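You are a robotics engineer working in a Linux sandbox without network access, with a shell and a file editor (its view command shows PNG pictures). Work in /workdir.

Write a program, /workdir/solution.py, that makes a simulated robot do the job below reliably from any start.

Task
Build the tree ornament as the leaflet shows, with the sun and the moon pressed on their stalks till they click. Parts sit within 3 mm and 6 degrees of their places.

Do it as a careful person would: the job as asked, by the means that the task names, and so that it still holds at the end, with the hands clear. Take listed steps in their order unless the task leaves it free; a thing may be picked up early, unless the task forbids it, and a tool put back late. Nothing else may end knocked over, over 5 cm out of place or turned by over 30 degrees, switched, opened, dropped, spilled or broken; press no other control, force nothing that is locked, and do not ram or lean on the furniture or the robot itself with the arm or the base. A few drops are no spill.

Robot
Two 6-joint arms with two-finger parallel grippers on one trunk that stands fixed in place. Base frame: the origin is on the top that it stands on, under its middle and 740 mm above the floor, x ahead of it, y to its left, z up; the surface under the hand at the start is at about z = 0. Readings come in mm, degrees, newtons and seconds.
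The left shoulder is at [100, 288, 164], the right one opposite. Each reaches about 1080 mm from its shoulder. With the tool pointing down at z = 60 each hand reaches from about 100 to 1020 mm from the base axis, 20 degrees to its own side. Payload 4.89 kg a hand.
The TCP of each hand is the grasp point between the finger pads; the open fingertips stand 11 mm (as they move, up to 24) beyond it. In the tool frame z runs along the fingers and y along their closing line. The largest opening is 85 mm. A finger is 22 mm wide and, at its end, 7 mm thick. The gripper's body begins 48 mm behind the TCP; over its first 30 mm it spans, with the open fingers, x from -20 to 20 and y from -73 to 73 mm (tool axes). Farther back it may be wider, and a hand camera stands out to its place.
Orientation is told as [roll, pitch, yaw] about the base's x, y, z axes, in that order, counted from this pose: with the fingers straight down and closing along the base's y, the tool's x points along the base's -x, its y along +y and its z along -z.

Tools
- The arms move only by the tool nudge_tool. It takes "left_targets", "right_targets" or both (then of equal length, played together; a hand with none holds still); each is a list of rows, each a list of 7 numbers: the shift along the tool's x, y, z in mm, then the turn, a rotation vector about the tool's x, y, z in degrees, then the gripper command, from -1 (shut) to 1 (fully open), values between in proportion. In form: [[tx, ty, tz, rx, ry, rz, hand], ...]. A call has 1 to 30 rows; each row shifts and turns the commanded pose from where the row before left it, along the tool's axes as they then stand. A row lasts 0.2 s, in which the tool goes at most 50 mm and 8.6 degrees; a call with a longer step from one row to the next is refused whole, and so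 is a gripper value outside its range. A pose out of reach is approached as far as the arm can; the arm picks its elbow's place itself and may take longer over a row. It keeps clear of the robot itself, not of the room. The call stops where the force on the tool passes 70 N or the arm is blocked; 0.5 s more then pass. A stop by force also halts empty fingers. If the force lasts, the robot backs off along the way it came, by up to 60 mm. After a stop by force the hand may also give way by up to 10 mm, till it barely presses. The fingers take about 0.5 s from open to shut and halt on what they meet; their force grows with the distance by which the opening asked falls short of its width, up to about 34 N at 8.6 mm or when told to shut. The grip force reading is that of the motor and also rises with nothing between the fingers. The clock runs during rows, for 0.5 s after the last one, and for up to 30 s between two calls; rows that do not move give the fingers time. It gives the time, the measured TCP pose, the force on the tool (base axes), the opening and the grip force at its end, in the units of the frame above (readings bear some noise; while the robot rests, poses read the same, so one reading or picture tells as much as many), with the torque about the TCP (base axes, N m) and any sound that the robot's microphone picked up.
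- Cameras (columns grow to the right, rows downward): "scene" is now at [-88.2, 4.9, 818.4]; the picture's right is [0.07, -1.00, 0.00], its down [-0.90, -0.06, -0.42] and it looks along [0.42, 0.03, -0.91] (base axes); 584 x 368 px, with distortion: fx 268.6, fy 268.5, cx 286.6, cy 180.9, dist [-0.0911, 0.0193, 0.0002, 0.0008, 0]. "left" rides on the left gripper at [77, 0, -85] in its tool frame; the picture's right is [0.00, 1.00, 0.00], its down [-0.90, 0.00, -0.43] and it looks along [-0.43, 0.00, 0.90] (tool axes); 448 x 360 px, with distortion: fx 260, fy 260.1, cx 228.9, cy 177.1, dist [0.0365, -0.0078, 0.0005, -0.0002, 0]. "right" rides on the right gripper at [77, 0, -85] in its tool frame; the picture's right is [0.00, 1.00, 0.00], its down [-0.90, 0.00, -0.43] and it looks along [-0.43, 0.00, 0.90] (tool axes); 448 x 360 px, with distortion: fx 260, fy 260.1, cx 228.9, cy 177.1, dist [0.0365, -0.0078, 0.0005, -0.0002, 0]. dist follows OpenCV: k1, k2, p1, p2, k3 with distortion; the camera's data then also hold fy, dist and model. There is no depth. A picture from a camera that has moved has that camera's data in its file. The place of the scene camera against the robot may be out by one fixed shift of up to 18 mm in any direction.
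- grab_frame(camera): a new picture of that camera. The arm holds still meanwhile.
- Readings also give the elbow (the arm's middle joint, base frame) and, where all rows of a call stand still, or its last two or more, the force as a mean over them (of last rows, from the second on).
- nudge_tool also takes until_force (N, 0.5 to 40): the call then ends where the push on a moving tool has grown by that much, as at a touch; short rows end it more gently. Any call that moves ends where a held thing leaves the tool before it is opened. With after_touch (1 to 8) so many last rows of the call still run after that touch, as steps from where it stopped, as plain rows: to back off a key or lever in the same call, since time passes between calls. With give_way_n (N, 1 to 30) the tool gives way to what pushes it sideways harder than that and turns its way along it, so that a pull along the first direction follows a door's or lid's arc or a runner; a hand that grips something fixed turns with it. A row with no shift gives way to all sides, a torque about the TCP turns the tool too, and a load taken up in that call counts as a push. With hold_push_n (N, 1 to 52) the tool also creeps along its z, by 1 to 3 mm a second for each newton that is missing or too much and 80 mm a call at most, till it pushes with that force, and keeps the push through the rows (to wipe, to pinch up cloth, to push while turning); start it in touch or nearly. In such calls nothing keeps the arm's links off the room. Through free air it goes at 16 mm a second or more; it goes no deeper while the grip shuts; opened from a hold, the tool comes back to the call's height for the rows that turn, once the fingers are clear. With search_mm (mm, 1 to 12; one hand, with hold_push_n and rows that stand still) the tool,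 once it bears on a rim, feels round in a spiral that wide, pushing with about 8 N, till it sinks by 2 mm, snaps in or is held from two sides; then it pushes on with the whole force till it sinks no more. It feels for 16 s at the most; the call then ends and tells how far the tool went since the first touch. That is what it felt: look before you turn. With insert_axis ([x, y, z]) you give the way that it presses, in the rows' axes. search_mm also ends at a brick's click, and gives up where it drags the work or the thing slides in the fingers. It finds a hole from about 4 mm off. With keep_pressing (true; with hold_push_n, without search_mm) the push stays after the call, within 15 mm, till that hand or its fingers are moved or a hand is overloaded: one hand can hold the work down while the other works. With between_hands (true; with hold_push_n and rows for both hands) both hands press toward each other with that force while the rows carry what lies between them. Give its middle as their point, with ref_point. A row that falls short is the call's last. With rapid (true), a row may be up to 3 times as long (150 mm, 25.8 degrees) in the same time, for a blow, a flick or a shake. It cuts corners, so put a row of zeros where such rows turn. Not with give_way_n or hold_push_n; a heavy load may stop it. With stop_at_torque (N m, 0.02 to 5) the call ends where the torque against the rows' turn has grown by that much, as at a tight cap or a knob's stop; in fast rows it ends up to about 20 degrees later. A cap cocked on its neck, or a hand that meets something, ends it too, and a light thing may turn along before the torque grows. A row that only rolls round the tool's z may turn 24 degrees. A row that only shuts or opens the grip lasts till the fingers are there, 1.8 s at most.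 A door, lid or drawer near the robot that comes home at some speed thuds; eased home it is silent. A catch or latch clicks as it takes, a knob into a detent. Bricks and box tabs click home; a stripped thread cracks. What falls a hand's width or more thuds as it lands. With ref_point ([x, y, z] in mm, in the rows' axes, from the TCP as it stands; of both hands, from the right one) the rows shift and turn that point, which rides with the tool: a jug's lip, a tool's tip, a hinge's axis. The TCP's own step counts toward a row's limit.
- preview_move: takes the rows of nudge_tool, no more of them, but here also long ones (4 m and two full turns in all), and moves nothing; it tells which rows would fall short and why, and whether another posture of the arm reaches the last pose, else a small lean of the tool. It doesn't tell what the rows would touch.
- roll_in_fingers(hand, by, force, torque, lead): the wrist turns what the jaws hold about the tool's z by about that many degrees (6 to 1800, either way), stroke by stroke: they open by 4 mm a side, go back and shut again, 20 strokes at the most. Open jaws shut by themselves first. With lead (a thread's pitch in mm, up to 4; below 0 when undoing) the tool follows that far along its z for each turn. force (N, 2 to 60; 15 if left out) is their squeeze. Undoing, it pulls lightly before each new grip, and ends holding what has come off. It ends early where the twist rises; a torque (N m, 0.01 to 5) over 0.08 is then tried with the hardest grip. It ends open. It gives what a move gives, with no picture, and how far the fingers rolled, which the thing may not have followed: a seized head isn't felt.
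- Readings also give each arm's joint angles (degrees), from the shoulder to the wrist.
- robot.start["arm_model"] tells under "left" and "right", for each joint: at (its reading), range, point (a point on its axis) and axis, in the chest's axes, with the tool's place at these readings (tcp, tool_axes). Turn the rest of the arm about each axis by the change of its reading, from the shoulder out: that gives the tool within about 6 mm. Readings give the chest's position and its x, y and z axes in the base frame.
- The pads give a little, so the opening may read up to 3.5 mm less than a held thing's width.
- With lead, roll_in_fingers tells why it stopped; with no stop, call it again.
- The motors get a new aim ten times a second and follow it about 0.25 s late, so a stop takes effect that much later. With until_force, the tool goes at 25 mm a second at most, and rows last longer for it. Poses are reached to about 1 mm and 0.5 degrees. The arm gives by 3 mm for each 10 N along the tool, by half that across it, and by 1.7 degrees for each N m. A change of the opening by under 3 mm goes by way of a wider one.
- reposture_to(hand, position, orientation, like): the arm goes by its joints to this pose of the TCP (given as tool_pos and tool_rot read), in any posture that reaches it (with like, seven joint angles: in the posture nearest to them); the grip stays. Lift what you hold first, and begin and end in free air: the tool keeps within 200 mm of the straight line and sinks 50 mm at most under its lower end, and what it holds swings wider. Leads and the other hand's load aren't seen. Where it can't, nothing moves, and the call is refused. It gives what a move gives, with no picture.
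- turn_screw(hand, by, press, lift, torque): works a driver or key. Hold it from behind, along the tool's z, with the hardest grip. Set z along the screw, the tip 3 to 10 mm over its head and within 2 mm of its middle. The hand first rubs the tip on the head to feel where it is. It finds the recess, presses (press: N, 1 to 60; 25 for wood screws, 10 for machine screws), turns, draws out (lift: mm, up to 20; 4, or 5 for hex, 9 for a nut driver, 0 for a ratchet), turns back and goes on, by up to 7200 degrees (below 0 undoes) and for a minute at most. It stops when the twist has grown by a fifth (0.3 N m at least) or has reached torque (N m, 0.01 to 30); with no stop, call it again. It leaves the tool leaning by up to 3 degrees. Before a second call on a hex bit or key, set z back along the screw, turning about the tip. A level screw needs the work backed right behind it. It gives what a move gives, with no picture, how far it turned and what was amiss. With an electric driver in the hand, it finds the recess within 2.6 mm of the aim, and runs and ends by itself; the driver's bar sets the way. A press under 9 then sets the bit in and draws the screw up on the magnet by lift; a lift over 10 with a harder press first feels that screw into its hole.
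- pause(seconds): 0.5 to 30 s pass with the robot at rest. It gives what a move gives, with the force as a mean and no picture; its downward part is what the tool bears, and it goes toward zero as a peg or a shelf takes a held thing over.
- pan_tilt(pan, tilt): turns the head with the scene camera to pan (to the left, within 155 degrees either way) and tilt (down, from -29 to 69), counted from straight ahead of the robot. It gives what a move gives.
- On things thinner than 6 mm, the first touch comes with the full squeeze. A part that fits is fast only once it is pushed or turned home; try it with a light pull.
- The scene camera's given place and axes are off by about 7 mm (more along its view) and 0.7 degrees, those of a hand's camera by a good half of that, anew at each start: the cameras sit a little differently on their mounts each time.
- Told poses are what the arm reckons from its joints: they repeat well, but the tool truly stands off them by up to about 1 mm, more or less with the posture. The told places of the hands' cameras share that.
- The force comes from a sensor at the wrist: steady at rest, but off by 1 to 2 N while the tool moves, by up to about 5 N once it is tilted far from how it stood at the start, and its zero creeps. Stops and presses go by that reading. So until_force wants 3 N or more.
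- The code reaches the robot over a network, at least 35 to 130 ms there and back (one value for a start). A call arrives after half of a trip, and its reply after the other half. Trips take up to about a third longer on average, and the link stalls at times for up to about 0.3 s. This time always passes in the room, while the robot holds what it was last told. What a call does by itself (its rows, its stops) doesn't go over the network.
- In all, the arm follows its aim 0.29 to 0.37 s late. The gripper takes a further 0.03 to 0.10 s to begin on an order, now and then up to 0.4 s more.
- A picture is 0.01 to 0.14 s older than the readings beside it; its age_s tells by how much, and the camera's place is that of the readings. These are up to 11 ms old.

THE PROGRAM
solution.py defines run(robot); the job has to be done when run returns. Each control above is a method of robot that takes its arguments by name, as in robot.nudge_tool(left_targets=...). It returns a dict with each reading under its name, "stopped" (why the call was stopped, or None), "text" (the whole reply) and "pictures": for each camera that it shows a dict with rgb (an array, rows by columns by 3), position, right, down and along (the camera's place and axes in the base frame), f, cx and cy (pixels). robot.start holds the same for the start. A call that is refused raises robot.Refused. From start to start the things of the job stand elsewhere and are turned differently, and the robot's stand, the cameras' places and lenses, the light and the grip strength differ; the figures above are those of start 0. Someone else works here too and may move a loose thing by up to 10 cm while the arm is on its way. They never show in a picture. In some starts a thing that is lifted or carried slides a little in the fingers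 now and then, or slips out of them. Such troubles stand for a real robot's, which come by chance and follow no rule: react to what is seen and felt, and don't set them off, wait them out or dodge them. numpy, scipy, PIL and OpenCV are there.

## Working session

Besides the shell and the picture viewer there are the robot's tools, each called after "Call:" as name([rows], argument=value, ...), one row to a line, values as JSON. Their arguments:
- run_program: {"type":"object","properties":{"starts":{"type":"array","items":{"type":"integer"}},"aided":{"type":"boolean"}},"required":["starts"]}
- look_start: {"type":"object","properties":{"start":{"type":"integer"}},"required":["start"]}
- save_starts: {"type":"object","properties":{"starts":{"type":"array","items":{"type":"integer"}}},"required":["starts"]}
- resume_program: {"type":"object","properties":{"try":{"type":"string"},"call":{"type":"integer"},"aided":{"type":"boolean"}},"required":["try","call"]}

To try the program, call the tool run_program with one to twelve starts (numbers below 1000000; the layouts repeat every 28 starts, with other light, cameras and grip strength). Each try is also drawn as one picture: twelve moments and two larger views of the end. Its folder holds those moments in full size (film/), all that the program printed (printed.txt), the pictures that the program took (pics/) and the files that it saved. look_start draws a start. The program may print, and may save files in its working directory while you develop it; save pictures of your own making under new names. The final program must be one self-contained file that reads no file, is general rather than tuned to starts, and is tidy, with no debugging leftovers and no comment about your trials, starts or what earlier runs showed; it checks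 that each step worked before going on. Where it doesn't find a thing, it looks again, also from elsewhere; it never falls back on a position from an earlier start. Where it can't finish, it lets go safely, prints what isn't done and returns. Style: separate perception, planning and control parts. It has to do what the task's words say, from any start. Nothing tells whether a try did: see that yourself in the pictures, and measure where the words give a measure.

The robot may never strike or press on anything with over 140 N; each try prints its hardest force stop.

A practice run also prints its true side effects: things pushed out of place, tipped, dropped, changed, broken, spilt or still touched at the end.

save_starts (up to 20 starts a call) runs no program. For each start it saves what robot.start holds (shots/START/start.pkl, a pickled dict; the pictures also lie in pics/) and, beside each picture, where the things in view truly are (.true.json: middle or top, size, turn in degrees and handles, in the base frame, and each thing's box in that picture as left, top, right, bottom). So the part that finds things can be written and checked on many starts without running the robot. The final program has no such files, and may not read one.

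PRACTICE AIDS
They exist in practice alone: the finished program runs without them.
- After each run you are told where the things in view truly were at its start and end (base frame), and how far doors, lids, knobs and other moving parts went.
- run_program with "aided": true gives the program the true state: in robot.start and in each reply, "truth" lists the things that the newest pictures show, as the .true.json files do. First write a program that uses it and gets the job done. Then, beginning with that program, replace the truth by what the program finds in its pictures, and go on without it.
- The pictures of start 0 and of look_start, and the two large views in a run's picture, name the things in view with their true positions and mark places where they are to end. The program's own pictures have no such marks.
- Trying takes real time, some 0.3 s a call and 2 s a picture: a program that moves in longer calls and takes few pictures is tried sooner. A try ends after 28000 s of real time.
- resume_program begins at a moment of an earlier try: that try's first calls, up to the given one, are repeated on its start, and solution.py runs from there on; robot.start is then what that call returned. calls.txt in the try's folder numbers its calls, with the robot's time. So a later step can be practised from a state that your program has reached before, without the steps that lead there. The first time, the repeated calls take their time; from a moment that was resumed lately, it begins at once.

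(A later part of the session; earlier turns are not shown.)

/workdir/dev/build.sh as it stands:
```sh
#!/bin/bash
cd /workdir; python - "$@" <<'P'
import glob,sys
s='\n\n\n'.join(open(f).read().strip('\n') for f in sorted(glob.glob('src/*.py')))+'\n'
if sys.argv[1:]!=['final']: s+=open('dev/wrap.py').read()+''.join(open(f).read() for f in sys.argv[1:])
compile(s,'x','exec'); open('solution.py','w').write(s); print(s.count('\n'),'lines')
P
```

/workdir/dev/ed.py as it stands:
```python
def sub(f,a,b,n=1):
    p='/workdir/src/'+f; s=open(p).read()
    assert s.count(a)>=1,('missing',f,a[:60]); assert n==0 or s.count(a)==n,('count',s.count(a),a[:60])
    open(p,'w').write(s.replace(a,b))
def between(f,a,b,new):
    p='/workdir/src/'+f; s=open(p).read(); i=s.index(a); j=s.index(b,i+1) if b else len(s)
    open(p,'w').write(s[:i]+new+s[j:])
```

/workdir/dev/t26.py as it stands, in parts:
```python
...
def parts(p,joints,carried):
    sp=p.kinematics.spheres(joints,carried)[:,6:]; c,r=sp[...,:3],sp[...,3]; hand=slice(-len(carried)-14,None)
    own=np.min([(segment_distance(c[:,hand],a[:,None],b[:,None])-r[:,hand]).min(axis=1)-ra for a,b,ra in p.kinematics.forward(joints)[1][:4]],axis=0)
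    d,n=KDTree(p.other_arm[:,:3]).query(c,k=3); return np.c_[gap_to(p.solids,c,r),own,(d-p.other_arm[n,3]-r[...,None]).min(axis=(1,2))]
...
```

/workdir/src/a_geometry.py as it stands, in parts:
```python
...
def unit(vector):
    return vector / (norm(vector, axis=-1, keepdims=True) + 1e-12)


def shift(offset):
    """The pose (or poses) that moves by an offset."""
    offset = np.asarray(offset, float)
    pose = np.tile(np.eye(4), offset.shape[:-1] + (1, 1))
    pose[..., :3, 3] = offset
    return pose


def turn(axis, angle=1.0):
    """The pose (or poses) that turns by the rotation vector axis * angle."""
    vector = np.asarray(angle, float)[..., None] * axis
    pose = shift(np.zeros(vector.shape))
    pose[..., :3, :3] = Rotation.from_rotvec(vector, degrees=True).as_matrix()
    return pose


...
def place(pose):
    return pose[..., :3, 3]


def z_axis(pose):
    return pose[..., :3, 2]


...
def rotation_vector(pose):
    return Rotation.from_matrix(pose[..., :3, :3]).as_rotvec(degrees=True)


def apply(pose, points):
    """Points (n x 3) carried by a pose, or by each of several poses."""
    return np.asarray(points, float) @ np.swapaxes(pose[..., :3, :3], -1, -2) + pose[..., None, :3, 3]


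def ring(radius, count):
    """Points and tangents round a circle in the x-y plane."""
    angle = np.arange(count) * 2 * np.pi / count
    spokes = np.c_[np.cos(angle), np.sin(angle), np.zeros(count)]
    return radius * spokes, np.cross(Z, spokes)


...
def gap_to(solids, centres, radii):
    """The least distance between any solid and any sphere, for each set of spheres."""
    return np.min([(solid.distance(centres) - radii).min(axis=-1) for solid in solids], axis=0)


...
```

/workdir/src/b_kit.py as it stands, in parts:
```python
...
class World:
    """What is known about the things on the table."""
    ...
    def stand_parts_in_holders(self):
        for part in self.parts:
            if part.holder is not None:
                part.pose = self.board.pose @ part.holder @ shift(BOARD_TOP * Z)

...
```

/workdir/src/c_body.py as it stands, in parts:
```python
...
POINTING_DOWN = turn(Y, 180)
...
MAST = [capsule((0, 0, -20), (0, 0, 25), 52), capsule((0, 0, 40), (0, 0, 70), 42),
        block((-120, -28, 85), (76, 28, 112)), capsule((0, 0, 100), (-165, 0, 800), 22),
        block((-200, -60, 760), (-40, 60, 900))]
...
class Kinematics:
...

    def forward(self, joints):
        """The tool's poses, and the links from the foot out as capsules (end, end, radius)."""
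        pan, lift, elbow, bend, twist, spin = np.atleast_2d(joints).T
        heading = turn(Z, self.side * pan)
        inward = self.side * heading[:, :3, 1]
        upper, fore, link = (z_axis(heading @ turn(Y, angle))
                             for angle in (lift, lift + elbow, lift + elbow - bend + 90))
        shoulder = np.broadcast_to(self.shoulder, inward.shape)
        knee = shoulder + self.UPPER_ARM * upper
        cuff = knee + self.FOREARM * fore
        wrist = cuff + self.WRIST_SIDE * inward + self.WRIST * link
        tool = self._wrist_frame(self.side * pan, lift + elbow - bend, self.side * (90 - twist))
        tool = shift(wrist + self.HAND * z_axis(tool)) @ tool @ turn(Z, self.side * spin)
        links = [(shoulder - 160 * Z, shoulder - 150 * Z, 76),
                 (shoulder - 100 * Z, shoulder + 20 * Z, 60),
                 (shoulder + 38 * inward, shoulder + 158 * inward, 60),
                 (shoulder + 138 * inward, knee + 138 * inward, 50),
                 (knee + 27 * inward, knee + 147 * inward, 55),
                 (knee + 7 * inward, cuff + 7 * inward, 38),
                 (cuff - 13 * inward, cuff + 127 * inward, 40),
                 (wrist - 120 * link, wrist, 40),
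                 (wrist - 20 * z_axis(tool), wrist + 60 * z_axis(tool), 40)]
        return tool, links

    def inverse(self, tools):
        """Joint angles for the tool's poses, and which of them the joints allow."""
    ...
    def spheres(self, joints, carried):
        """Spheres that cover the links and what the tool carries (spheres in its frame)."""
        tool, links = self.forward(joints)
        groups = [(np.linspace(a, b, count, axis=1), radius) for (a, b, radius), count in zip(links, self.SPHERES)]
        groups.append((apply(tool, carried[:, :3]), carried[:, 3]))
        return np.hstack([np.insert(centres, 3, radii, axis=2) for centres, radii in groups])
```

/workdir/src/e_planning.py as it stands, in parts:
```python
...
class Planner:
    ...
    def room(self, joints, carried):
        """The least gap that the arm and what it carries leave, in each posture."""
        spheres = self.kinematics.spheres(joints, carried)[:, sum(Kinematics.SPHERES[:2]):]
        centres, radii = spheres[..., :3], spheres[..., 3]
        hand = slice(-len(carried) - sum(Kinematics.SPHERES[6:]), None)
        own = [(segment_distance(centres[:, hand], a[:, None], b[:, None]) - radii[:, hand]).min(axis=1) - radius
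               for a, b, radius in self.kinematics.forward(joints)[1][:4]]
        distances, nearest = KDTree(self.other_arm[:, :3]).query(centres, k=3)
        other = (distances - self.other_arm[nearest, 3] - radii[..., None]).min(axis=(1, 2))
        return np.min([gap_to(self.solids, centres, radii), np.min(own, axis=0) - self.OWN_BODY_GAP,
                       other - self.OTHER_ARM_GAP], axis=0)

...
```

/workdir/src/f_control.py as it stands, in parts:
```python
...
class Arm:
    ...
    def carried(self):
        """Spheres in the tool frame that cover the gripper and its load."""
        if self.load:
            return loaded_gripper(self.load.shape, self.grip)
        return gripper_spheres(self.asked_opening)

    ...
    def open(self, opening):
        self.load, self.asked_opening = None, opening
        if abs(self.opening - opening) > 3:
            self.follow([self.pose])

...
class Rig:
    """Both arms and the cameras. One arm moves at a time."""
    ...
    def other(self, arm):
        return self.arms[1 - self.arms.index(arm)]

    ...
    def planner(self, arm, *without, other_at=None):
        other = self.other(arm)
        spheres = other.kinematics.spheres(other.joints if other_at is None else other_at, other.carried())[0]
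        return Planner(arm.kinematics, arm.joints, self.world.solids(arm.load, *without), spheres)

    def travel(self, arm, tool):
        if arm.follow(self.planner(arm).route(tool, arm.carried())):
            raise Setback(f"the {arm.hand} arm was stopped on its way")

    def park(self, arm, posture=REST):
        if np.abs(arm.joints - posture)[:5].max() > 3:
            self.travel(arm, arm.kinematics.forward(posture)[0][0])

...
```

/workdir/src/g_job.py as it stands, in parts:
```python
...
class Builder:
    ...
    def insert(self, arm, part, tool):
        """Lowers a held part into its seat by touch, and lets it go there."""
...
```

```bash
cd /workdir && cat > /tmp/e.py <<'E'
exec(open('/workdir/dev/ed.py').read())
sub('c_body.py','''    def forward(self, joints):''','''    def _on_housing(self, joints, points):
        """Where points of the drum at the upper arm's root are; their y runs along its axis."""
        pan, lift = np.atleast_2d(joints).T[:2]
        return apply(shift(self.shoulder) @ turn(Z, self.side * pan) @ turn(Y, lift), points * (1, self.side, 1))

    def keels(self, joints):
        """Points on the two edges under that drum, which pass just over the shortest parts."""
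        return self._on_housing(joints, np.array([(x, y, -65.5) for x in (-25, 25) for y in range(155, 206, 5)]))

    def forward(self, joints):''')
sub('c_body.py','''        groups.append((apply(tool''','''        groups.insert(3, (self._on_housing(joints, ring(38, 12)[0][:, (0, 2, 1)] + 187 * Y), 19))
        groups.append((apply(tool''')
sub('e_planning.py','''        return np.min([gap_to(self.solids, centres, radii), np.min(own, axis=0) - self.OWN_BODY_GAP,
                       other - self.OTHER_ARM_GAP], axis=0)''','''        keels = 10 * gap_to(self.solids, self.kinematics.keels(joints), 0)      # they run true and need little room
        return np.min([gap_to(self.solids, centres, radii), keels, np.min(own, axis=0) - self.OWN_BODY_GAP,
                       other - self.OTHER_ARM_GAP], axis=0)''')
E
python /tmp/e.py; cat > /tmp/x1.py <<'E'

def run(robot):
    w=World(); w.board.pose=w.base.pose=shift((335,-30,0)); w.stand_parts_in_holders(); rig=Rig(robot,w); rng=np.random.default_rng(0); OUT=[]
    for a in rig.arms: a.asked_opening=36; rig.park(a)
    def trial(kind,a,T,way):
        P=np.array([shift(way*d)@T for d in np.linspace(84,0,22)]); J,ok=a.kinematics.inverse(P)
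        if not ok.all(): return 0
        pl=rig.planner(a); pl.solids=MAST; g=a.carried(); JJ=np.linspace(a.joints,J[0],9)[1:]; r=pl.room(J,g)
        if r[-1]>-30 or pl.room(JJ,g).min()<10: return 0
        P=np.vstack([a.kinematics.forward(JJ)[0],P]); st=inv([a.pose,*P[:-1]])@P
        o=robot.preview_move(**{a.hand+'_targets':np.c_[place(st),rotation_vector(st),np.full(30,2*a.asked_opening/85-1)].tolist()})
        OUT.append((kind,a.hand,P,a.opening,rig.other(a).joints,rig.other(a).opening,o['text'])); return 1
    def near(a,sh):
        return shift(sh*(1,1,0)+rng.uniform(90,230)*turn(Z,-np.sign(sh[1])*rng.uniform(10,100))[:3,0]+rng.uniform(25,110)*Z)@turn(Z,rng.uniform(0,360))@turn(X,rng.uniform(-25,25))@turn(Y,180+rng.uniform(-35,35))
    R,L=rig.arms; n=0
    while n<120: n+=trial('own',R,near(R,R.kinematics.shoulder),unit(Z+X*.7+Y*.3))
    rig.park(R,np.array([60,-25,75,50,90,0])); n=0
    while n<100: n+=trial('other',L,near(L,R.kinematics.shoulder),unit(Z*.5+X*.7+Y*.5))
    rig.park(R); R.asked_opening=24; L.open(14)
    rig.travel(R,shift((330,-20,380))@turn(X,50)@POINTING_DOWN); n=0
    while n<100:
        T=shift(place(R.pose)+rng.normal(size=3)*15)@turn(X,-rng.uniform(20,90))@turn(Y,rng.uniform(-30,30))@turn(Z,rng.uniform(0,360))@POINTING_DOWN; n+=trial('hands',L,T,-z_axis(T))
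    _p.dump(OUT,open('self.dat','wb'))
E
dev/build.sh /tmp/x1.py
```

```text
1423 lines
```

Call:
run_program(starts=[24], aided=true)

```text
start 24: the program ran to its end; ended at 60 s after 326 calls; force stops 0; side effects: none; picture: runs/014_start24/film.png
truly, at the start (base frame, mm): tall wooden tree half middle [435.0, 180.0, 66.0], turned -90.0 degrees; green resin tree half middle [435.0, -240.0, 72.0], turned -90.0 degrees; short wooden tree half middle [245.0, 180.0, 53.0], turned -90.0 degrees; teal resin tree half middle [245.0, -240.0, 54.0], turned -90.0 degrees; tall wooden tree half middle [340.0, 180.0, 66.0], turned -90.0 degrees; green resin tree half middle [340.0, -240.0, 72.0], turned -90.0 degrees; long walnut stalk middle [295.0, -325.0, 86.0], turned -90.0 degrees; short walnut stalk middle [295.0, 265.0, 66.0], turned -90.0 degrees; orange sun ball middle [152.0, -223.0, 17.0], turned 23.0 degrees; white moon ball middle [246.0, -350.0, 27.0], turned -87.0 degrees; ornament leaflet middle [619.0, -20.0, 133.0], turned -94.0 degrees; red t-shirt middle [617.0, 377.0, 31.0], its own corners (two of the hem, then the upper outer ends) [[695.0, 384.0, 1.0], [623.0, 374.0, 1.0], [566.0, 478.0, 1.0], [671.0, 302.0, 1.0]], the middle of its top edge [533.0, 401.0, 5.0], 20% lying open; blue ornament base middle [337.0, -30.0, 28.0], turned -90.0 degrees; ornament parts board middle [335.0, -30.0, 15.0], turned -90.0 degrees
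truly, at the end (base frame, mm): tall wooden tree half middle [435.0, 180.0, 66.0], turned -90.0 degrees; green resin tree half middle [435.0, -240.0, 72.0], turned -90.0 degrees; short wooden tree half middle [245.0, 180.0, 53.0], turned -90.0 degrees; teal resin tree half middle [245.0, -240.0, 54.0], turned -90.0 degrees; tall wooden tree half middle [340.0, 180.0, 66.0], turned -90.0 degrees; green resin tree half middle [340.0, -240.0, 72.0], turned -90.0 degrees; long walnut stalk middle [295.0, -325.0, 86.0], turned -90.0 degrees; short walnut stalk middle [295.0, 265.0, 66.0], turned -90.0 degrees; orange sun ball middle [152.0, -223.0, 17.0], turned 23.0 degrees; white moon ball middle [246.0, -350.0, 27.0], turned -87.0 degrees; blue ornament base middle [337.0, -30.0, 28.0], turned -90.0 degrees; ornament parts board middle [335.0, -30.0, 15.0], turned -90.0 degrees; red t-shirt middle [617.0, 377.0, 31.0], its own corners (two of the hem, then the upper outer ends) [[695.0, 384.0, 1.0], [623.0, 374.0, 1.0], [566.0, 478.0, 1.0], [671.0, 302.0, 1.0]], the middle of its top edge [533.0, 401.0, 5.0], 20% lying open; ornament leaflet middle [619.0, -20.0, 133.0], turned -94.0 degrees
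```

```bash
cd /workdir && wc -l src/*.py && cat src/a_geometry.py src/b_kit.py src/c_body.py
```

```text
  162 src/a_geometry.py
  276 src/b_kit.py
  108 src/c_body.py
  210 src/d_perception.py
  188 src/e_planning.py
  130 src/f_control.py
  266 src/g_job.py
 1340 total
"""Builds the tree ornament in the leaflet's order: stalks, sun and moon, wooden halves, resin halves.

Sections: geometry, the kit, the robot's body, perception, planning, control, the job.
Lengths are in mm, angles in degrees, forces in N. A pose is a 4 x 4 matrix, in the robot's base
frame unless said otherwise.
"""
from contextlib import suppress
from dataclasses import dataclass

import cv2
import numpy as np
from numpy.linalg import inv, norm
from scipy.optimize import least_squares
from scipy.sparse.csgraph import dijkstra
from scipy.spatial import KDTree
from scipy.spatial.transform import Rotation


class Setback(Exception):
    """A step did not work; it may work after a new look."""


# ======================================================================================
# Geometry
# ======================================================================================

X, Y, Z = np.eye(3)


def unit(vector):
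    return vector / (norm(vector, axis=-1, keepdims=True) + 1e-12)


def shift(offset):
    """The pose (or poses) that moves by an offset."""
    offset = np.asarray(offset, float)
    pose = np.tile(np.eye(4), offset.shape[:-1] + (1, 1))
    pose[..., :3, 3] = offset
    return pose


def turn(axis, angle=1.0):
    """The pose (or poses) that turns by the rotation vector axis * angle."""
    vector = np.asarray(angle, float)[..., None] * axis
    pose = shift(np.zeros(vector.shape))
    pose[..., :3, :3] = Rotation.from_rotvec(vector, degrees=True).as_matrix()
    return pose


def turn_onto(source, target):
    """The shortest turn that takes one direction to another."""
    axis = np.cross(source, target)
    return turn(unit(axis) if norm(axis) > 1e-9 else X, angle_between(source, target))


def angle_between(a, b):
    return np.degrees(np.arccos(np.clip(np.sum(unit(a) * unit(b), axis=-1), -1, 1)))


def place(pose):
    return pose[..., :3, 3]


def z_axis(pose):
    return pose[..., :3, 2]


def attitude(pose):
    """A pose without its shift."""
    return shift(-place(pose)) @ pose


def rotation_vector(pose):
    return Rotation.from_matrix(pose[..., :3, :3]).as_rotvec(degrees=True)


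def apply(pose, points):
    """Points (n x 3) carried by a pose, or by each of several poses."""
    return np.asarray(points, float) @ np.swapaxes(pose[..., :3, :3], -1, -2) + pose[..., None, :3, 3]


def ring(radius, count):
    """Points and tangents round a circle in the x-y plane."""
    angle = np.arange(count) * 2 * np.pi / count
    spokes = np.c_[np.cos(angle), np.sin(angle), np.zeros(count)]
    return radius * spokes, np.cross(Z, spokes)


def stroke(a, b, spacing):
    """Points and tangents along a straight line."""
    count = max(1, round(norm(b - a) / spacing))
    return np.linspace(a, b, count + 2)[1:-1], np.tile(unit(b - a), (count, 1))


def joined(curves):
    return tuple(np.vstack(arrays) for arrays in zip(*curves))


def border(corners, spacing):
    """Points and tangents along the sides of a closed polygon."""
    return joined(stroke(a, b, spacing) for a, b in zip(corners, np.roll(corners, -1, axis=0)))


def rectangle(middle, half_x, half_y):
    return np.array([(-1, -1, 0), (1, -1, 0), (1, 1, 0), (-1, 1, 0)]) * (half_x, half_y, 0) + middle


@dataclass
class Solid:
    """A box, swollen on all sides by a radius: a block, a capsule or a sphere."""
    pose: np.ndarray
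    half: np.ndarray
    radius: float = 0.0

    def at(self, pose):
        return Solid(pose @ self.pose, self.half, self.radius)

    def local(self, points):
        return (points - place(self.pose)) @ self.pose[:3, :3]

    def distance(self, points):
        beyond = np.maximum(np.abs(self.local(points)) - self.half, 0)
        return np.sqrt(np.einsum("...i,...i", beyond, beyond)) - self.radius

    def hides(self, eye, points):
        """Whether the box round this solid cuts the line from the eye to each point."""
        start = self.local(eye)
        span = self.local(points) - start + 1e-9
        size = self.half + self.radius
        near, far = (-size - start) / span, (size - start) / span
        enters, leaves = np.minimum(near, far).max(axis=-1), np.maximum(near, far).min(axis=-1)
        return (enters > 0) & (enters < np.minimum(leaves, 0.995))


def block(low, high, radius=0.0):
    low, high = np.array(low, float), np.array(high, float)
    return Solid(shift((low + high) / 2), (high - low) / 2, radius)


def capsule(a, b, radius):
    a, b = np.array(a, float), np.array(b, float)
    return Solid(shift((a + b) / 2) @ turn_onto(Z, b - a), Z * norm(b - a) / 2, radius)


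def hidden(solids, eye, points):
    covered = np.zeros(np.broadcast_shapes(np.shape(eye), np.shape(points))[:-1], bool)
    for solid in solids:
        covered |= solid.hides(eye, points)
    return covered


def gap_to(solids, centres, radii):
    """The least distance between any solid and any sphere, for each set of spheres."""
    return np.min([(solid.distance(centres) - radii).min(axis=-1) for solid in solids], axis=0)


def segment_distance(points, a, b):
    span = b - a
    share = np.sum((points - a) * span, axis=-1) / np.sum(span * span, axis=-1)
    return norm(points - a - np.clip(share, 0, 1)[..., None] * span, axis=-1)


# ======================================================================================
# The kit
# ======================================================================================

# Lowest and highest hue, saturation and brightness (1 is the picture's median).
ORANGE = (17, 0.68, 0.5), (33, 1.0, 99)
WHITE = (0, 0.0, 0.95), (360, 0.2, 99)
BLUE = (205, 0.35, 0.3), (245, 1.0, 99)
WALNUT = (10, 0.35, 0.1), (40, 0.9, 0.75)
GREEN = (80, 0.25, 0.1), (150, 1.0, 99)
TEAL = (160, 0.3, 0.1), (200, 1.0, 99)

BOARD_TOP, MAT_TOP, HOLDER_TOP, BASE_TOP = 14.0, 15.5, 30.0, 40.0
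HOLE_DEPTH = 15.0
MAST_FOOT = 85.0        # no part lies this near the robot's middle
SUN_HOLE, MOON_HOLE = (42, 48), (42, -48)
SHORT_SLOT, LEFT_SLOT, RIGHT_SLOT = (-26, 0), (-18, 95), (-18, -95)


class Shape:
    """How a kind of thing looks and how much room it takes, in its own frame."""
    solids = []
    colour = None
    lying = np.eye(4)       # its pose when it lies on a surface at height 0
    patch = None            # the flat polygon that shows its colour when it lies
    grain = 3.0             # how finely that patch has to be sought

    def outline(self, eye):
        """Points and tangents of the edges that show from a place."""
        raise NotImplementedError

    def probes(self):
        """Points just inside and just outside the border of the patch."""
        points, tangents = border(self.patch, 3 * self.grain)
        normal = unit(np.cross(self.patch, np.roll(self.patch, -1, axis=0)).sum(axis=0))
        outward = 1.6 * self.grain * np.cross(tangents, normal)
        return points - outward, points + outward


class Board(Shape):
    solids = [block((-145, -330, 0), (145, 330, BOARD_TOP)), block((-95, -160, 0), (95, 160, MAT_TOP))]

    def outline(self, eye):
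        return joined([border(rectangle(BOARD_TOP * Z, 145, 330), 16),
                       border(rectangle(MAT_TOP * Z, 95, 160), 8)])


class Base(Shape):
    solids = [block((-62, -145, MAT_TOP), (30, 145, BASE_TOP)), block((0, -120, MAT_TOP), (66, 120, BASE_TOP))]
    colour = BLUE
    patch = rectangle(BASE_TOP * Z, 42, 142)
    grain = 5.0

    def outline(self, eye):
        half = np.c_[[(-62, 125), (-40, 145), (25, 140), (66, 100)], np.full(4, BASE_TOP)]
        rim, tangents = ring(6.25, 16)
        holes = [(rim + (*hole, BASE_TOP), tangents) for hole in (SUN_HOLE, MOON_HOLE)]
        slots = [border(rectangle((*slot, BASE_TOP), 3.3, 12.3), 3.5)
                 for slot in (SHORT_SLOT, LEFT_SLOT, RIGHT_SLOT)]
        return joined([border(np.vstack([half, half[::-1] * (1, -1, 1)]), 5), *holes, *slots])


class Leaflet(Shape):
    """A sheet that leans back from its lower edge."""
    solids = [block((0, -210, -200), (300, 210, 0), 5).at(turn(Y, -63))]
    colour = WHITE
    patch = apply(turn(Y, -63), rectangle(149 * X, 149, 210))
    grain = 7.0


class Piece(Shape):
    """The shape of a part that is picked up and pushed into its seat along its -z."""
    width = 0.0             # between the fingers
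    depth = 0.0             # how far it travels from the first touch till it is seated
    turns = (0,)            # turns about its z that leave it the same
    middle = np.zeros(3)
    spheres = None          # rows of x, y, z, radius that cover it

    def grasps(self, pose):
        """Poses of the point between the fingertips that take it from its upper end."""
        raise NotImplementedError


def leaning(yaws, leans, rolls=(0,)):
    """Attitudes of a gripper that points down, leans about its closing line, rolls across it and yaws."""
    attitudes = turn(Z, yaws)[:, None, None] @ turn(X, rolls)[:, None] @ turn(Y, np.add(leans, 180))
    return attitudes.reshape(-1, 4, 4)


class Half(Piece):
    """Half a tree: a plate in the y-z plane with its foot at the origin."""
    width = 6.0
    turns = (0, 180)
    lying = shift(3 * Z) @ turn(Y, 90)
    holder = block((-15, -30, 0), (15, 30, HOLDER_TOP))

    def __init__(self, colour, profile, grip_height, depth):
        self.colour, self.grip_height, self.depth = colour, grip_height, depth
        side = np.c_[np.zeros(len(profile)), profile]
        self.patch = np.vstack([side, side[::-1] * (1, -1, 1)])
        self.middle = side[:, 2].max() / 2 * Z
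        self.solids = [block((-3, -max(a[1], b[1]), a[2]), (3, max(a[1], b[1]), b[2]))
                       for a, b in zip(side, side[1:]) if b[2] > a[2]]
        self.spheres = np.insert(border(self.patch, 12)[0], 3, 4, axis=1)

    def outline(self, eye):
        points, tangents = border(self.patch, 4)
        rim = np.sum(np.cross(tangents, X) * unit(eye - points), axis=1) > 0.15
        near = np.sign(eye[0]) * self.width / 2 * X
        face = ~rim | (self.colour is not WALNUT)       # dark wood shows no edge between rim and face
        return joined([(points[face] + near, tangents[face]), (points[rim] - near, tangents[rim])])

    def grasps(self, pose):
        return pose @ shift(self.grip_height * Z) @ leaning((90, 270), range(-40, 41, 10))


class Stalk(Piece):
    """A rod with its foot at the origin and a brass pin at its upper end."""
    PIN = 9.0
    width = 12.0
    depth = HOLE_DEPTH
    turns = range(0, 360, 30)
    colour = WALNUT
    lying = shift(6 * Z) @ turn(Y, 90)
    holder = block((-17, -17, 0), (17, 17, HOLDER_TOP))

    def __init__(self, length):
        self.shoulder = length - self.PIN
        self.middle = length / 2 * Z
        self.patch = np.array([(0, 6, 0), (0, 6, self.shoulder), (0, -6, self.shoulder), (0, -6, 0)])
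        self.solids = [capsule(6 * Z, (length - 6) * Z, 6)]
        self.spheres = np.insert(np.linspace(6 * Z, (length - 6) * Z, 12), 3, 6, axis=1)

    def outline(self, eye):
        away = -unit(eye * (1, 1, 0))
        across = np.cross(away, Z)
        side = [(6, 0), (6, self.shoulder)], [(2.8, self.shoulder + 2), (2.8, self.shoulder + 6.5)]
        curves = [stroke(*(way * radius * across + height * Z for radius, height in line), spacing)
                  for way in (-1, 1) for line, spacing in zip(side, (4, 1.5))]
        for radius, height, facing in ((6, 0, -1), (6, self.shoulder, 1), (1.6, self.shoulder + self.PIN, 1)):
            rim, tangents = ring(radius, 20)
            shows = rim @ away * (eye[2] - height) * facing > 0
            curves.append((rim[shows] + height * Z, tangents[shows]))
        return joined(curves)

    def grasps(self, pose):
        gripper = leaning(self.turns, range(-60, 61, 12))
        grip = pose @ shift((self.shoulder - 25) * Z) @ gripper
        return np.vstack([grip @ shift(reach * Z) for reach in (14, -7)])


class Ball(Piece):
    """A sphere about the origin, with a flat on its -z side that bears the socket."""
    depth = Stalk.PIN
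    turns = range(0, 360, 15)

    def __init__(self, colour, radius, flat):
        self.colour, self.radius, self.flat, self.width = colour, radius, flat, 2 * radius
        self.lying = shift((radius + flat) / 2 * Z)
        self.patch = ring(radius, 16)[0]
        self.solids = [Solid(np.eye(4), np.zeros(3), radius)]
        self.spheres = np.array([[0, 0, 0, radius]])

    def outline(self, eye):
        share = (self.radius / norm(eye)) ** 2
        points, tangents = ring(self.radius * np.sqrt(1 - share), 60)
        facing = turn_onto(Z, eye)
        return apply(facing, points) + share * eye, apply(facing, tangents)

    def grasps(self, pose):
        gripper = leaning(range(0, 360, 10), range(-63, 64, 9), range(-32, 33, 8))
        grip = shift(place(pose)) @ gripper[np.abs(gripper[:, :3, 1] @ z_axis(pose)) < 0.7]
        return np.vstack([grip @ shift(reach * Z) for reach in (self.flat - 4.5, 4)])


TALL_TIERS = np.array([(12, 18), (33, 18), (21.5, 49), (27.8, 49), (15.7, 78.3), (21.3, 78.3)])
SHORT_TIERS = np.array([(12, 18), (28, 18), (18.3, 37.6), (23.5, 37.6), (13.3, 56), (18.2, 56)])
RESIN_FOOT = [(3.3, 3), (4.8, 0), (12, 0)]
TALL_WOOD = Half(WALNUT, [(12, 0), *(TALL_TIERS + (0, HOLE_DEPTH)), (16.2, 104), (3.3, 104), (3.3, 63)],
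                 grip_height=72, depth=HOLE_DEPTH)
SHORT_WOOD = Half(WALNUT, [(12, 0), *(SHORT_TIERS + (0, HOLE_DEPTH)), (13.8, 78), (3.3, 78), (3.3, 48)],
                  grip_height=47, depth=HOLE_DEPTH)
GREEN_RESIN = Half(GREEN, [(3.3, 48.5), *RESIN_FOOT, *TALL_TIERS, (3.6, 115)], grip_height=93, depth=89)
TEAL_RESIN = Half(TEAL, [(3.3, 33.8), *RESIN_FOOT, *SHORT_TIERS, (3.2, 80)], grip_height=66.5, depth=63)
LONG_STALK, SHORT_STALK = Stalk(144), Stalk(104)
SUN, MOON = Ball(ORANGE, 19, 16), Ball(WHITE, 14, 12)


@dataclass(eq=False)
class Thing:
    name: str
    shape: Shape
    pose: np.ndarray = None     # None while its place is unknown

    def solids(self):
        return [] if self.pose is None else [solid.at(self.pose) for solid in self.shape.solids]


@dataclass(eq=False)
class Part(Thing):
    seat: np.ndarray = None     # where it belongs, in the frame of the ornament's base
    holder: np.ndarray = None   # where it comes from, in the frame of the board
    rests_on: Thing = None
    clicked: bool = False
    done: bool = False


def parts_in_order():
    """The parts in the order of the leaflet's steps."""
    def planted(name, shape, hole, holder):
        return Part(name, shape, seat=shift((*hole, BASE_TOP - HOLE_DEPTH)), holder=shift((*holder, 0)))

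    def pinned(name, shape, stalk):
        return Part(name, shape, seat=stalk.seat @ shift((stalk.shape.shoulder + shape.flat) * Z), rests_on=stalk)

    def crossed(name, shape, wood, holder):
        return Part(name, shape, seat=wood.seat @ shift(HOLE_DEPTH * Z) @ turn(Z, 90),
                    holder=shift((*holder, 0)), rests_on=wood)

    long = planted("long stalk", LONG_STALK, SUN_HOLE, (-40, -295))
    short = planted("short stalk", SHORT_STALK, MOON_HOLE, (-40, 295))
    middle = planted("short wooden half", SHORT_WOOD, SHORT_SLOT, (-90, 210))
    right = planted("right wooden half", TALL_WOOD, RIGHT_SLOT, (5, 210))
    left = planted("left wooden half", TALL_WOOD, LEFT_SLOT, (100, 210))
    return [short, long, pinned("moon", MOON, short), pinned("sun", SUN, long), middle, right, left,
            crossed("teal resin half", TEAL_RESIN, middle, (-90, -210)),
            crossed("left resin half", GREEN_RESIN, left, (5, -210)),
            crossed("right resin half", GREEN_RESIN, right, (100, -210))]


def table_grid(spacing):
    return np.mgrid[-150:800:spacing, -650:650:spacing, 0:1].reshape(3, -1).T


class World:
    """What is known about the things on the table."""
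    TABLE = block((-2000, -2000, -100), (2000, 2000, 0))
    # In the board's frame: where parts can lie, the wall, and the corner where other things are kept.
    WORK_AREA = block((-420, -530, -50), (410, 580, 150))
    OUT_OF_BOUNDS = [block((415, -2000, 0), (1000, 2000, 2000)), block((200, 320, 0), (415, 1000, 110))]

    def __init__(self):
        self.board = Thing("parts board", Board())
        self.base = Thing("ornament base", Base())
        self.leaflet = Thing("leaflet", Leaflet())
        self.parts = parts_in_order()

    def stand_parts_in_holders(self):
        for part in self.parts:
            if part.holder is not None:
                part.pose = self.board.pose @ part.holder @ shift(BOARD_TOP * Z)

    def solids(self, *without):
        things = [thing for thing in (self.board, self.base, self.leaflet, *self.parts) if thing not in without]
        fixtures = [part.shape.holder.at(part.holder) for part in self.parts if part.holder is not None]
        solids = [self.TABLE, *(solid for thing in things for solid in thing.solids())]
        if self.board.pose is not None:
            solids += [solid.at(self.board.pose) for solid in fixtures + self.OUT_OF_BOUNDS]
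        return solids

    def surface(self, spacing):
        """A grid of points on the surfaces where a part can lie."""
        grid = table_grid(spacing)
        grid[:, 2] = self.ground(grid)
        inside = self.WORK_AREA.at(self.board.pose).distance(grid) == 0
        return grid[inside & (norm(grid, axis=1) > MAST_FOOT)]

    def ground(self, points):
        """The height of the surface under each point."""
        heights = np.zeros(np.shape(points)[:-1])
        for solid in self.board.solids() + self.base.solids():
            over = np.all(np.abs(solid.local(points)[..., :2]) < solid.half[:2], axis=-1)
            heights = np.maximum(heights, over * (place(solid.pose)[2] + solid.half[2]))
        return heights


# ======================================================================================
# The robot's body
# ======================================================================================

HANDS = ("right", "left")
POINTING_DOWN = turn(Y, 180)
WIDE_OPEN = 85.0
CAMERA_PLACE = np.array([77.0, 0, -85])
CLEAR_SIGHT = unit(np.array([-0.30, 0, 0.95]))      # a line of sight that passes the fingers
MAST = [capsule((0, 0, -20), (0, 0, 25), 52), capsule((0, 0, 40), (0, 0, 70), 42),
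        block((-120, -28, 85), (76, 28, 112)), capsule((0, 0, 100), (-165, 0, 800), 22),
        block((-200, -60, 760), (-40, 60, 900))]


def fingertip(opening):
    """How far the fingertips stand beyond the TCP."""
    return np.sqrt(57.0 ** 2 - (opening / 2 - 5) ** 2) - 32.2


def gripper_spheres(opening):
    """Rows of x, y, z, radius in the tool frame that cover the gripper and its camera."""
    pad, tip = opening / 2, fingertip(opening)
    knuckle = np.linspace((pad + 22, tip - 52), (55 + opening / 14, tip - 95), 4)
    finger = [(x, pad + 3.7, tip - 3, 4) for x in (-8, 0, 8)]
    finger += [(x, pad + 6.7, tip - back, 7.5) for x in (-5, 5) for back in (12, 21, 30, 39)]
    finger += [(x, y, z, 12.5) for x in (-7, 7) for y, z in [(pad + 9, tip - 50), *knuckle]]
    body = [(0, y, -70, 22) for y in (-22, 0, 22)] + [(0, 0, z, 41) for z in (-114, -140, -170)]
    fittings = [(79, 0, -97, 24), (52, 0, -115, 13), (-40, 0, -102, 28)]
    return np.vstack([finger, np.array(finger) * (1, -1, 1, 1), body, fittings])


class Kinematics:
    """One six-joint arm in its elbow-up posture. All methods work on arrays of postures."""
    UPPER_ARM, FOREARM, WRIST_SIDE, WRIST, HAND = 425.0, 392.0, 134.0, 100.0, 242.0
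    SPHERES = (2, 4, 4, 10, 4, 12, 5, 5, 4)     # how many cover each link
    LOW = np.array([-120.0, -85, 15, -20, 22, -171])
    HIGH = np.array([130.0, 100, 161, 215, 158, 171])

    def __init__(self, hand, readings):
        self.side = 1 if hand == "right" else -1
        self.shoulder = np.add(readings["arm_model"][hand]["point"][0], readings["chest position"])

    def _wrist_frame(self, heading, pitch, roll):
        return turn(Z, heading) @ turn(Y, pitch) @ turn(X, roll) @ POINTING_DOWN

    def _on_housing(self, joints, points):
        """Where points of the drum at the upper arm's root are; their y runs along its axis."""
        pan, lift = np.atleast_2d(joints).T[:2]
        return apply(shift(self.shoulder) @ turn(Z, self.side * pan) @ turn(Y, lift), points * (1, self.side, 1))

    def keels(self, joints):
        """Points on the two edges under that drum, which pass just over the shortest parts."""
        return self._on_housing(joints, np.array([(x, y, -65.5) for x in (-25, 25) for y in range(155, 206, 5)]))

    def forward(self, joints):
        """The tool's poses, and the links from the foot out as capsules (end, end, radius)."""
        pan, lift, elbow, bend, twist, spin = np.atleast_2d(joints).T
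        heading = turn(Z, self.side * pan)
        inward = self.side * heading[:, :3, 1]
        upper, fore, link = (z_axis(heading @ turn(Y, angle))
                             for angle in (lift, lift + elbow, lift + elbow - bend + 90))
        shoulder = np.broadcast_to(self.shoulder, inward.shape)
        knee = shoulder + self.UPPER_ARM * upper
        cuff = knee + self.FOREARM * fore
        wrist = cuff + self.WRIST_SIDE * inward + self.WRIST * link
        tool = self._wrist_frame(self.side * pan, lift + elbow - bend, self.side * (90 - twist))
        tool = shift(wrist + self.HAND * z_axis(tool)) @ tool @ turn(Z, self.side * spin)
        links = [(shoulder - 160 * Z, shoulder - 150 * Z, 76),
                 (shoulder - 100 * Z, shoulder + 20 * Z, 60),
                 (shoulder + 38 * inward, shoulder + 158 * inward, 60),
                 (shoulder + 138 * inward, knee + 138 * inward, 50),
                 (knee + 27 * inward, knee + 147 * inward, 55),
                 (knee + 7 * inward, cuff + 7 * inward, 38),
                 (cuff - 13 * inward, cuff + 127 * inward, 40),
                 (wrist - 120 * link, wrist, 40),
                 (wrist - 20 * z_axis(tool), wrist + 60 * z_axis(tool), 40)]
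        return tool, links

    def inverse(self, tools):
        """Joint angles for the tool's poses, and which of them the joints allow."""
        tools = np.reshape(tools, (-1, 4, 4))
        x, y, z = (place(tools) - self.HAND * z_axis(tools) - self.shoulder).T
        out = np.sqrt(np.maximum(x * x + y * y - self.WRIST_SIDE ** 2, 0))
        heading = np.degrees(np.arctan2(y, x) - self.side * np.arctan2(self.WRIST_SIDE, out))
        along = z_axis(turn(Z, -heading) @ tools)
        roll = np.degrees(np.arcsin(np.clip(along[:, 1], -1, 1)))
        pitch = np.arctan2(-along[:, 0], -along[:, 2])
        reach, height = out - self.WRIST * np.cos(pitch), z + self.WRIST * np.sin(pitch)
        a, b = self.UPPER_ARM, self.FOREARM
        elbow = np.arccos(np.clip((reach ** 2 + height ** 2 - a * a - b * b) / (2 * a * b), -1, 1))
        lift = np.arctan2(reach, height) - np.arctan2(b * np.sin(elbow), a + b * np.cos(elbow))
        lift, elbow, pitch = np.degrees([lift, elbow, pitch])
        rest = inv(self._wrist_frame(heading, pitch, roll)) @ tools
        spin = np.degrees(np.arctan2(rest[:, 1, 0], rest[:, 0, 0]))
        joints = np.c_[self.side * heading, lift, elbow, lift + elbow - pitch,
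                       90 - self.side * roll, self.side * spin]
        ahead_of_mast = x + self.shoulder[0] > -50
        return joints, ahead_of_mast & (out > 70) & np.all((joints > self.LOW) & (joints < self.HIGH), axis=1)

    def spheres(self, joints, carried):
        """Spheres that cover the links and what the tool carries (spheres in its frame)."""
        tool, links = self.forward(joints)
        groups = [(np.linspace(a, b, count, axis=1), radius) for (a, b, radius), count in zip(links, self.SPHERES)]
        groups.insert(3, (self._on_housing(joints, ring(38, 12)[0][:, (0, 2, 1)] + 187 * Y), 19))
        groups.append((apply(tool, carried[:, :3]), carried[:, 3]))
        return np.hstack([np.insert(centres, 3, radii, axis=2) for centres, radii in groups])
```

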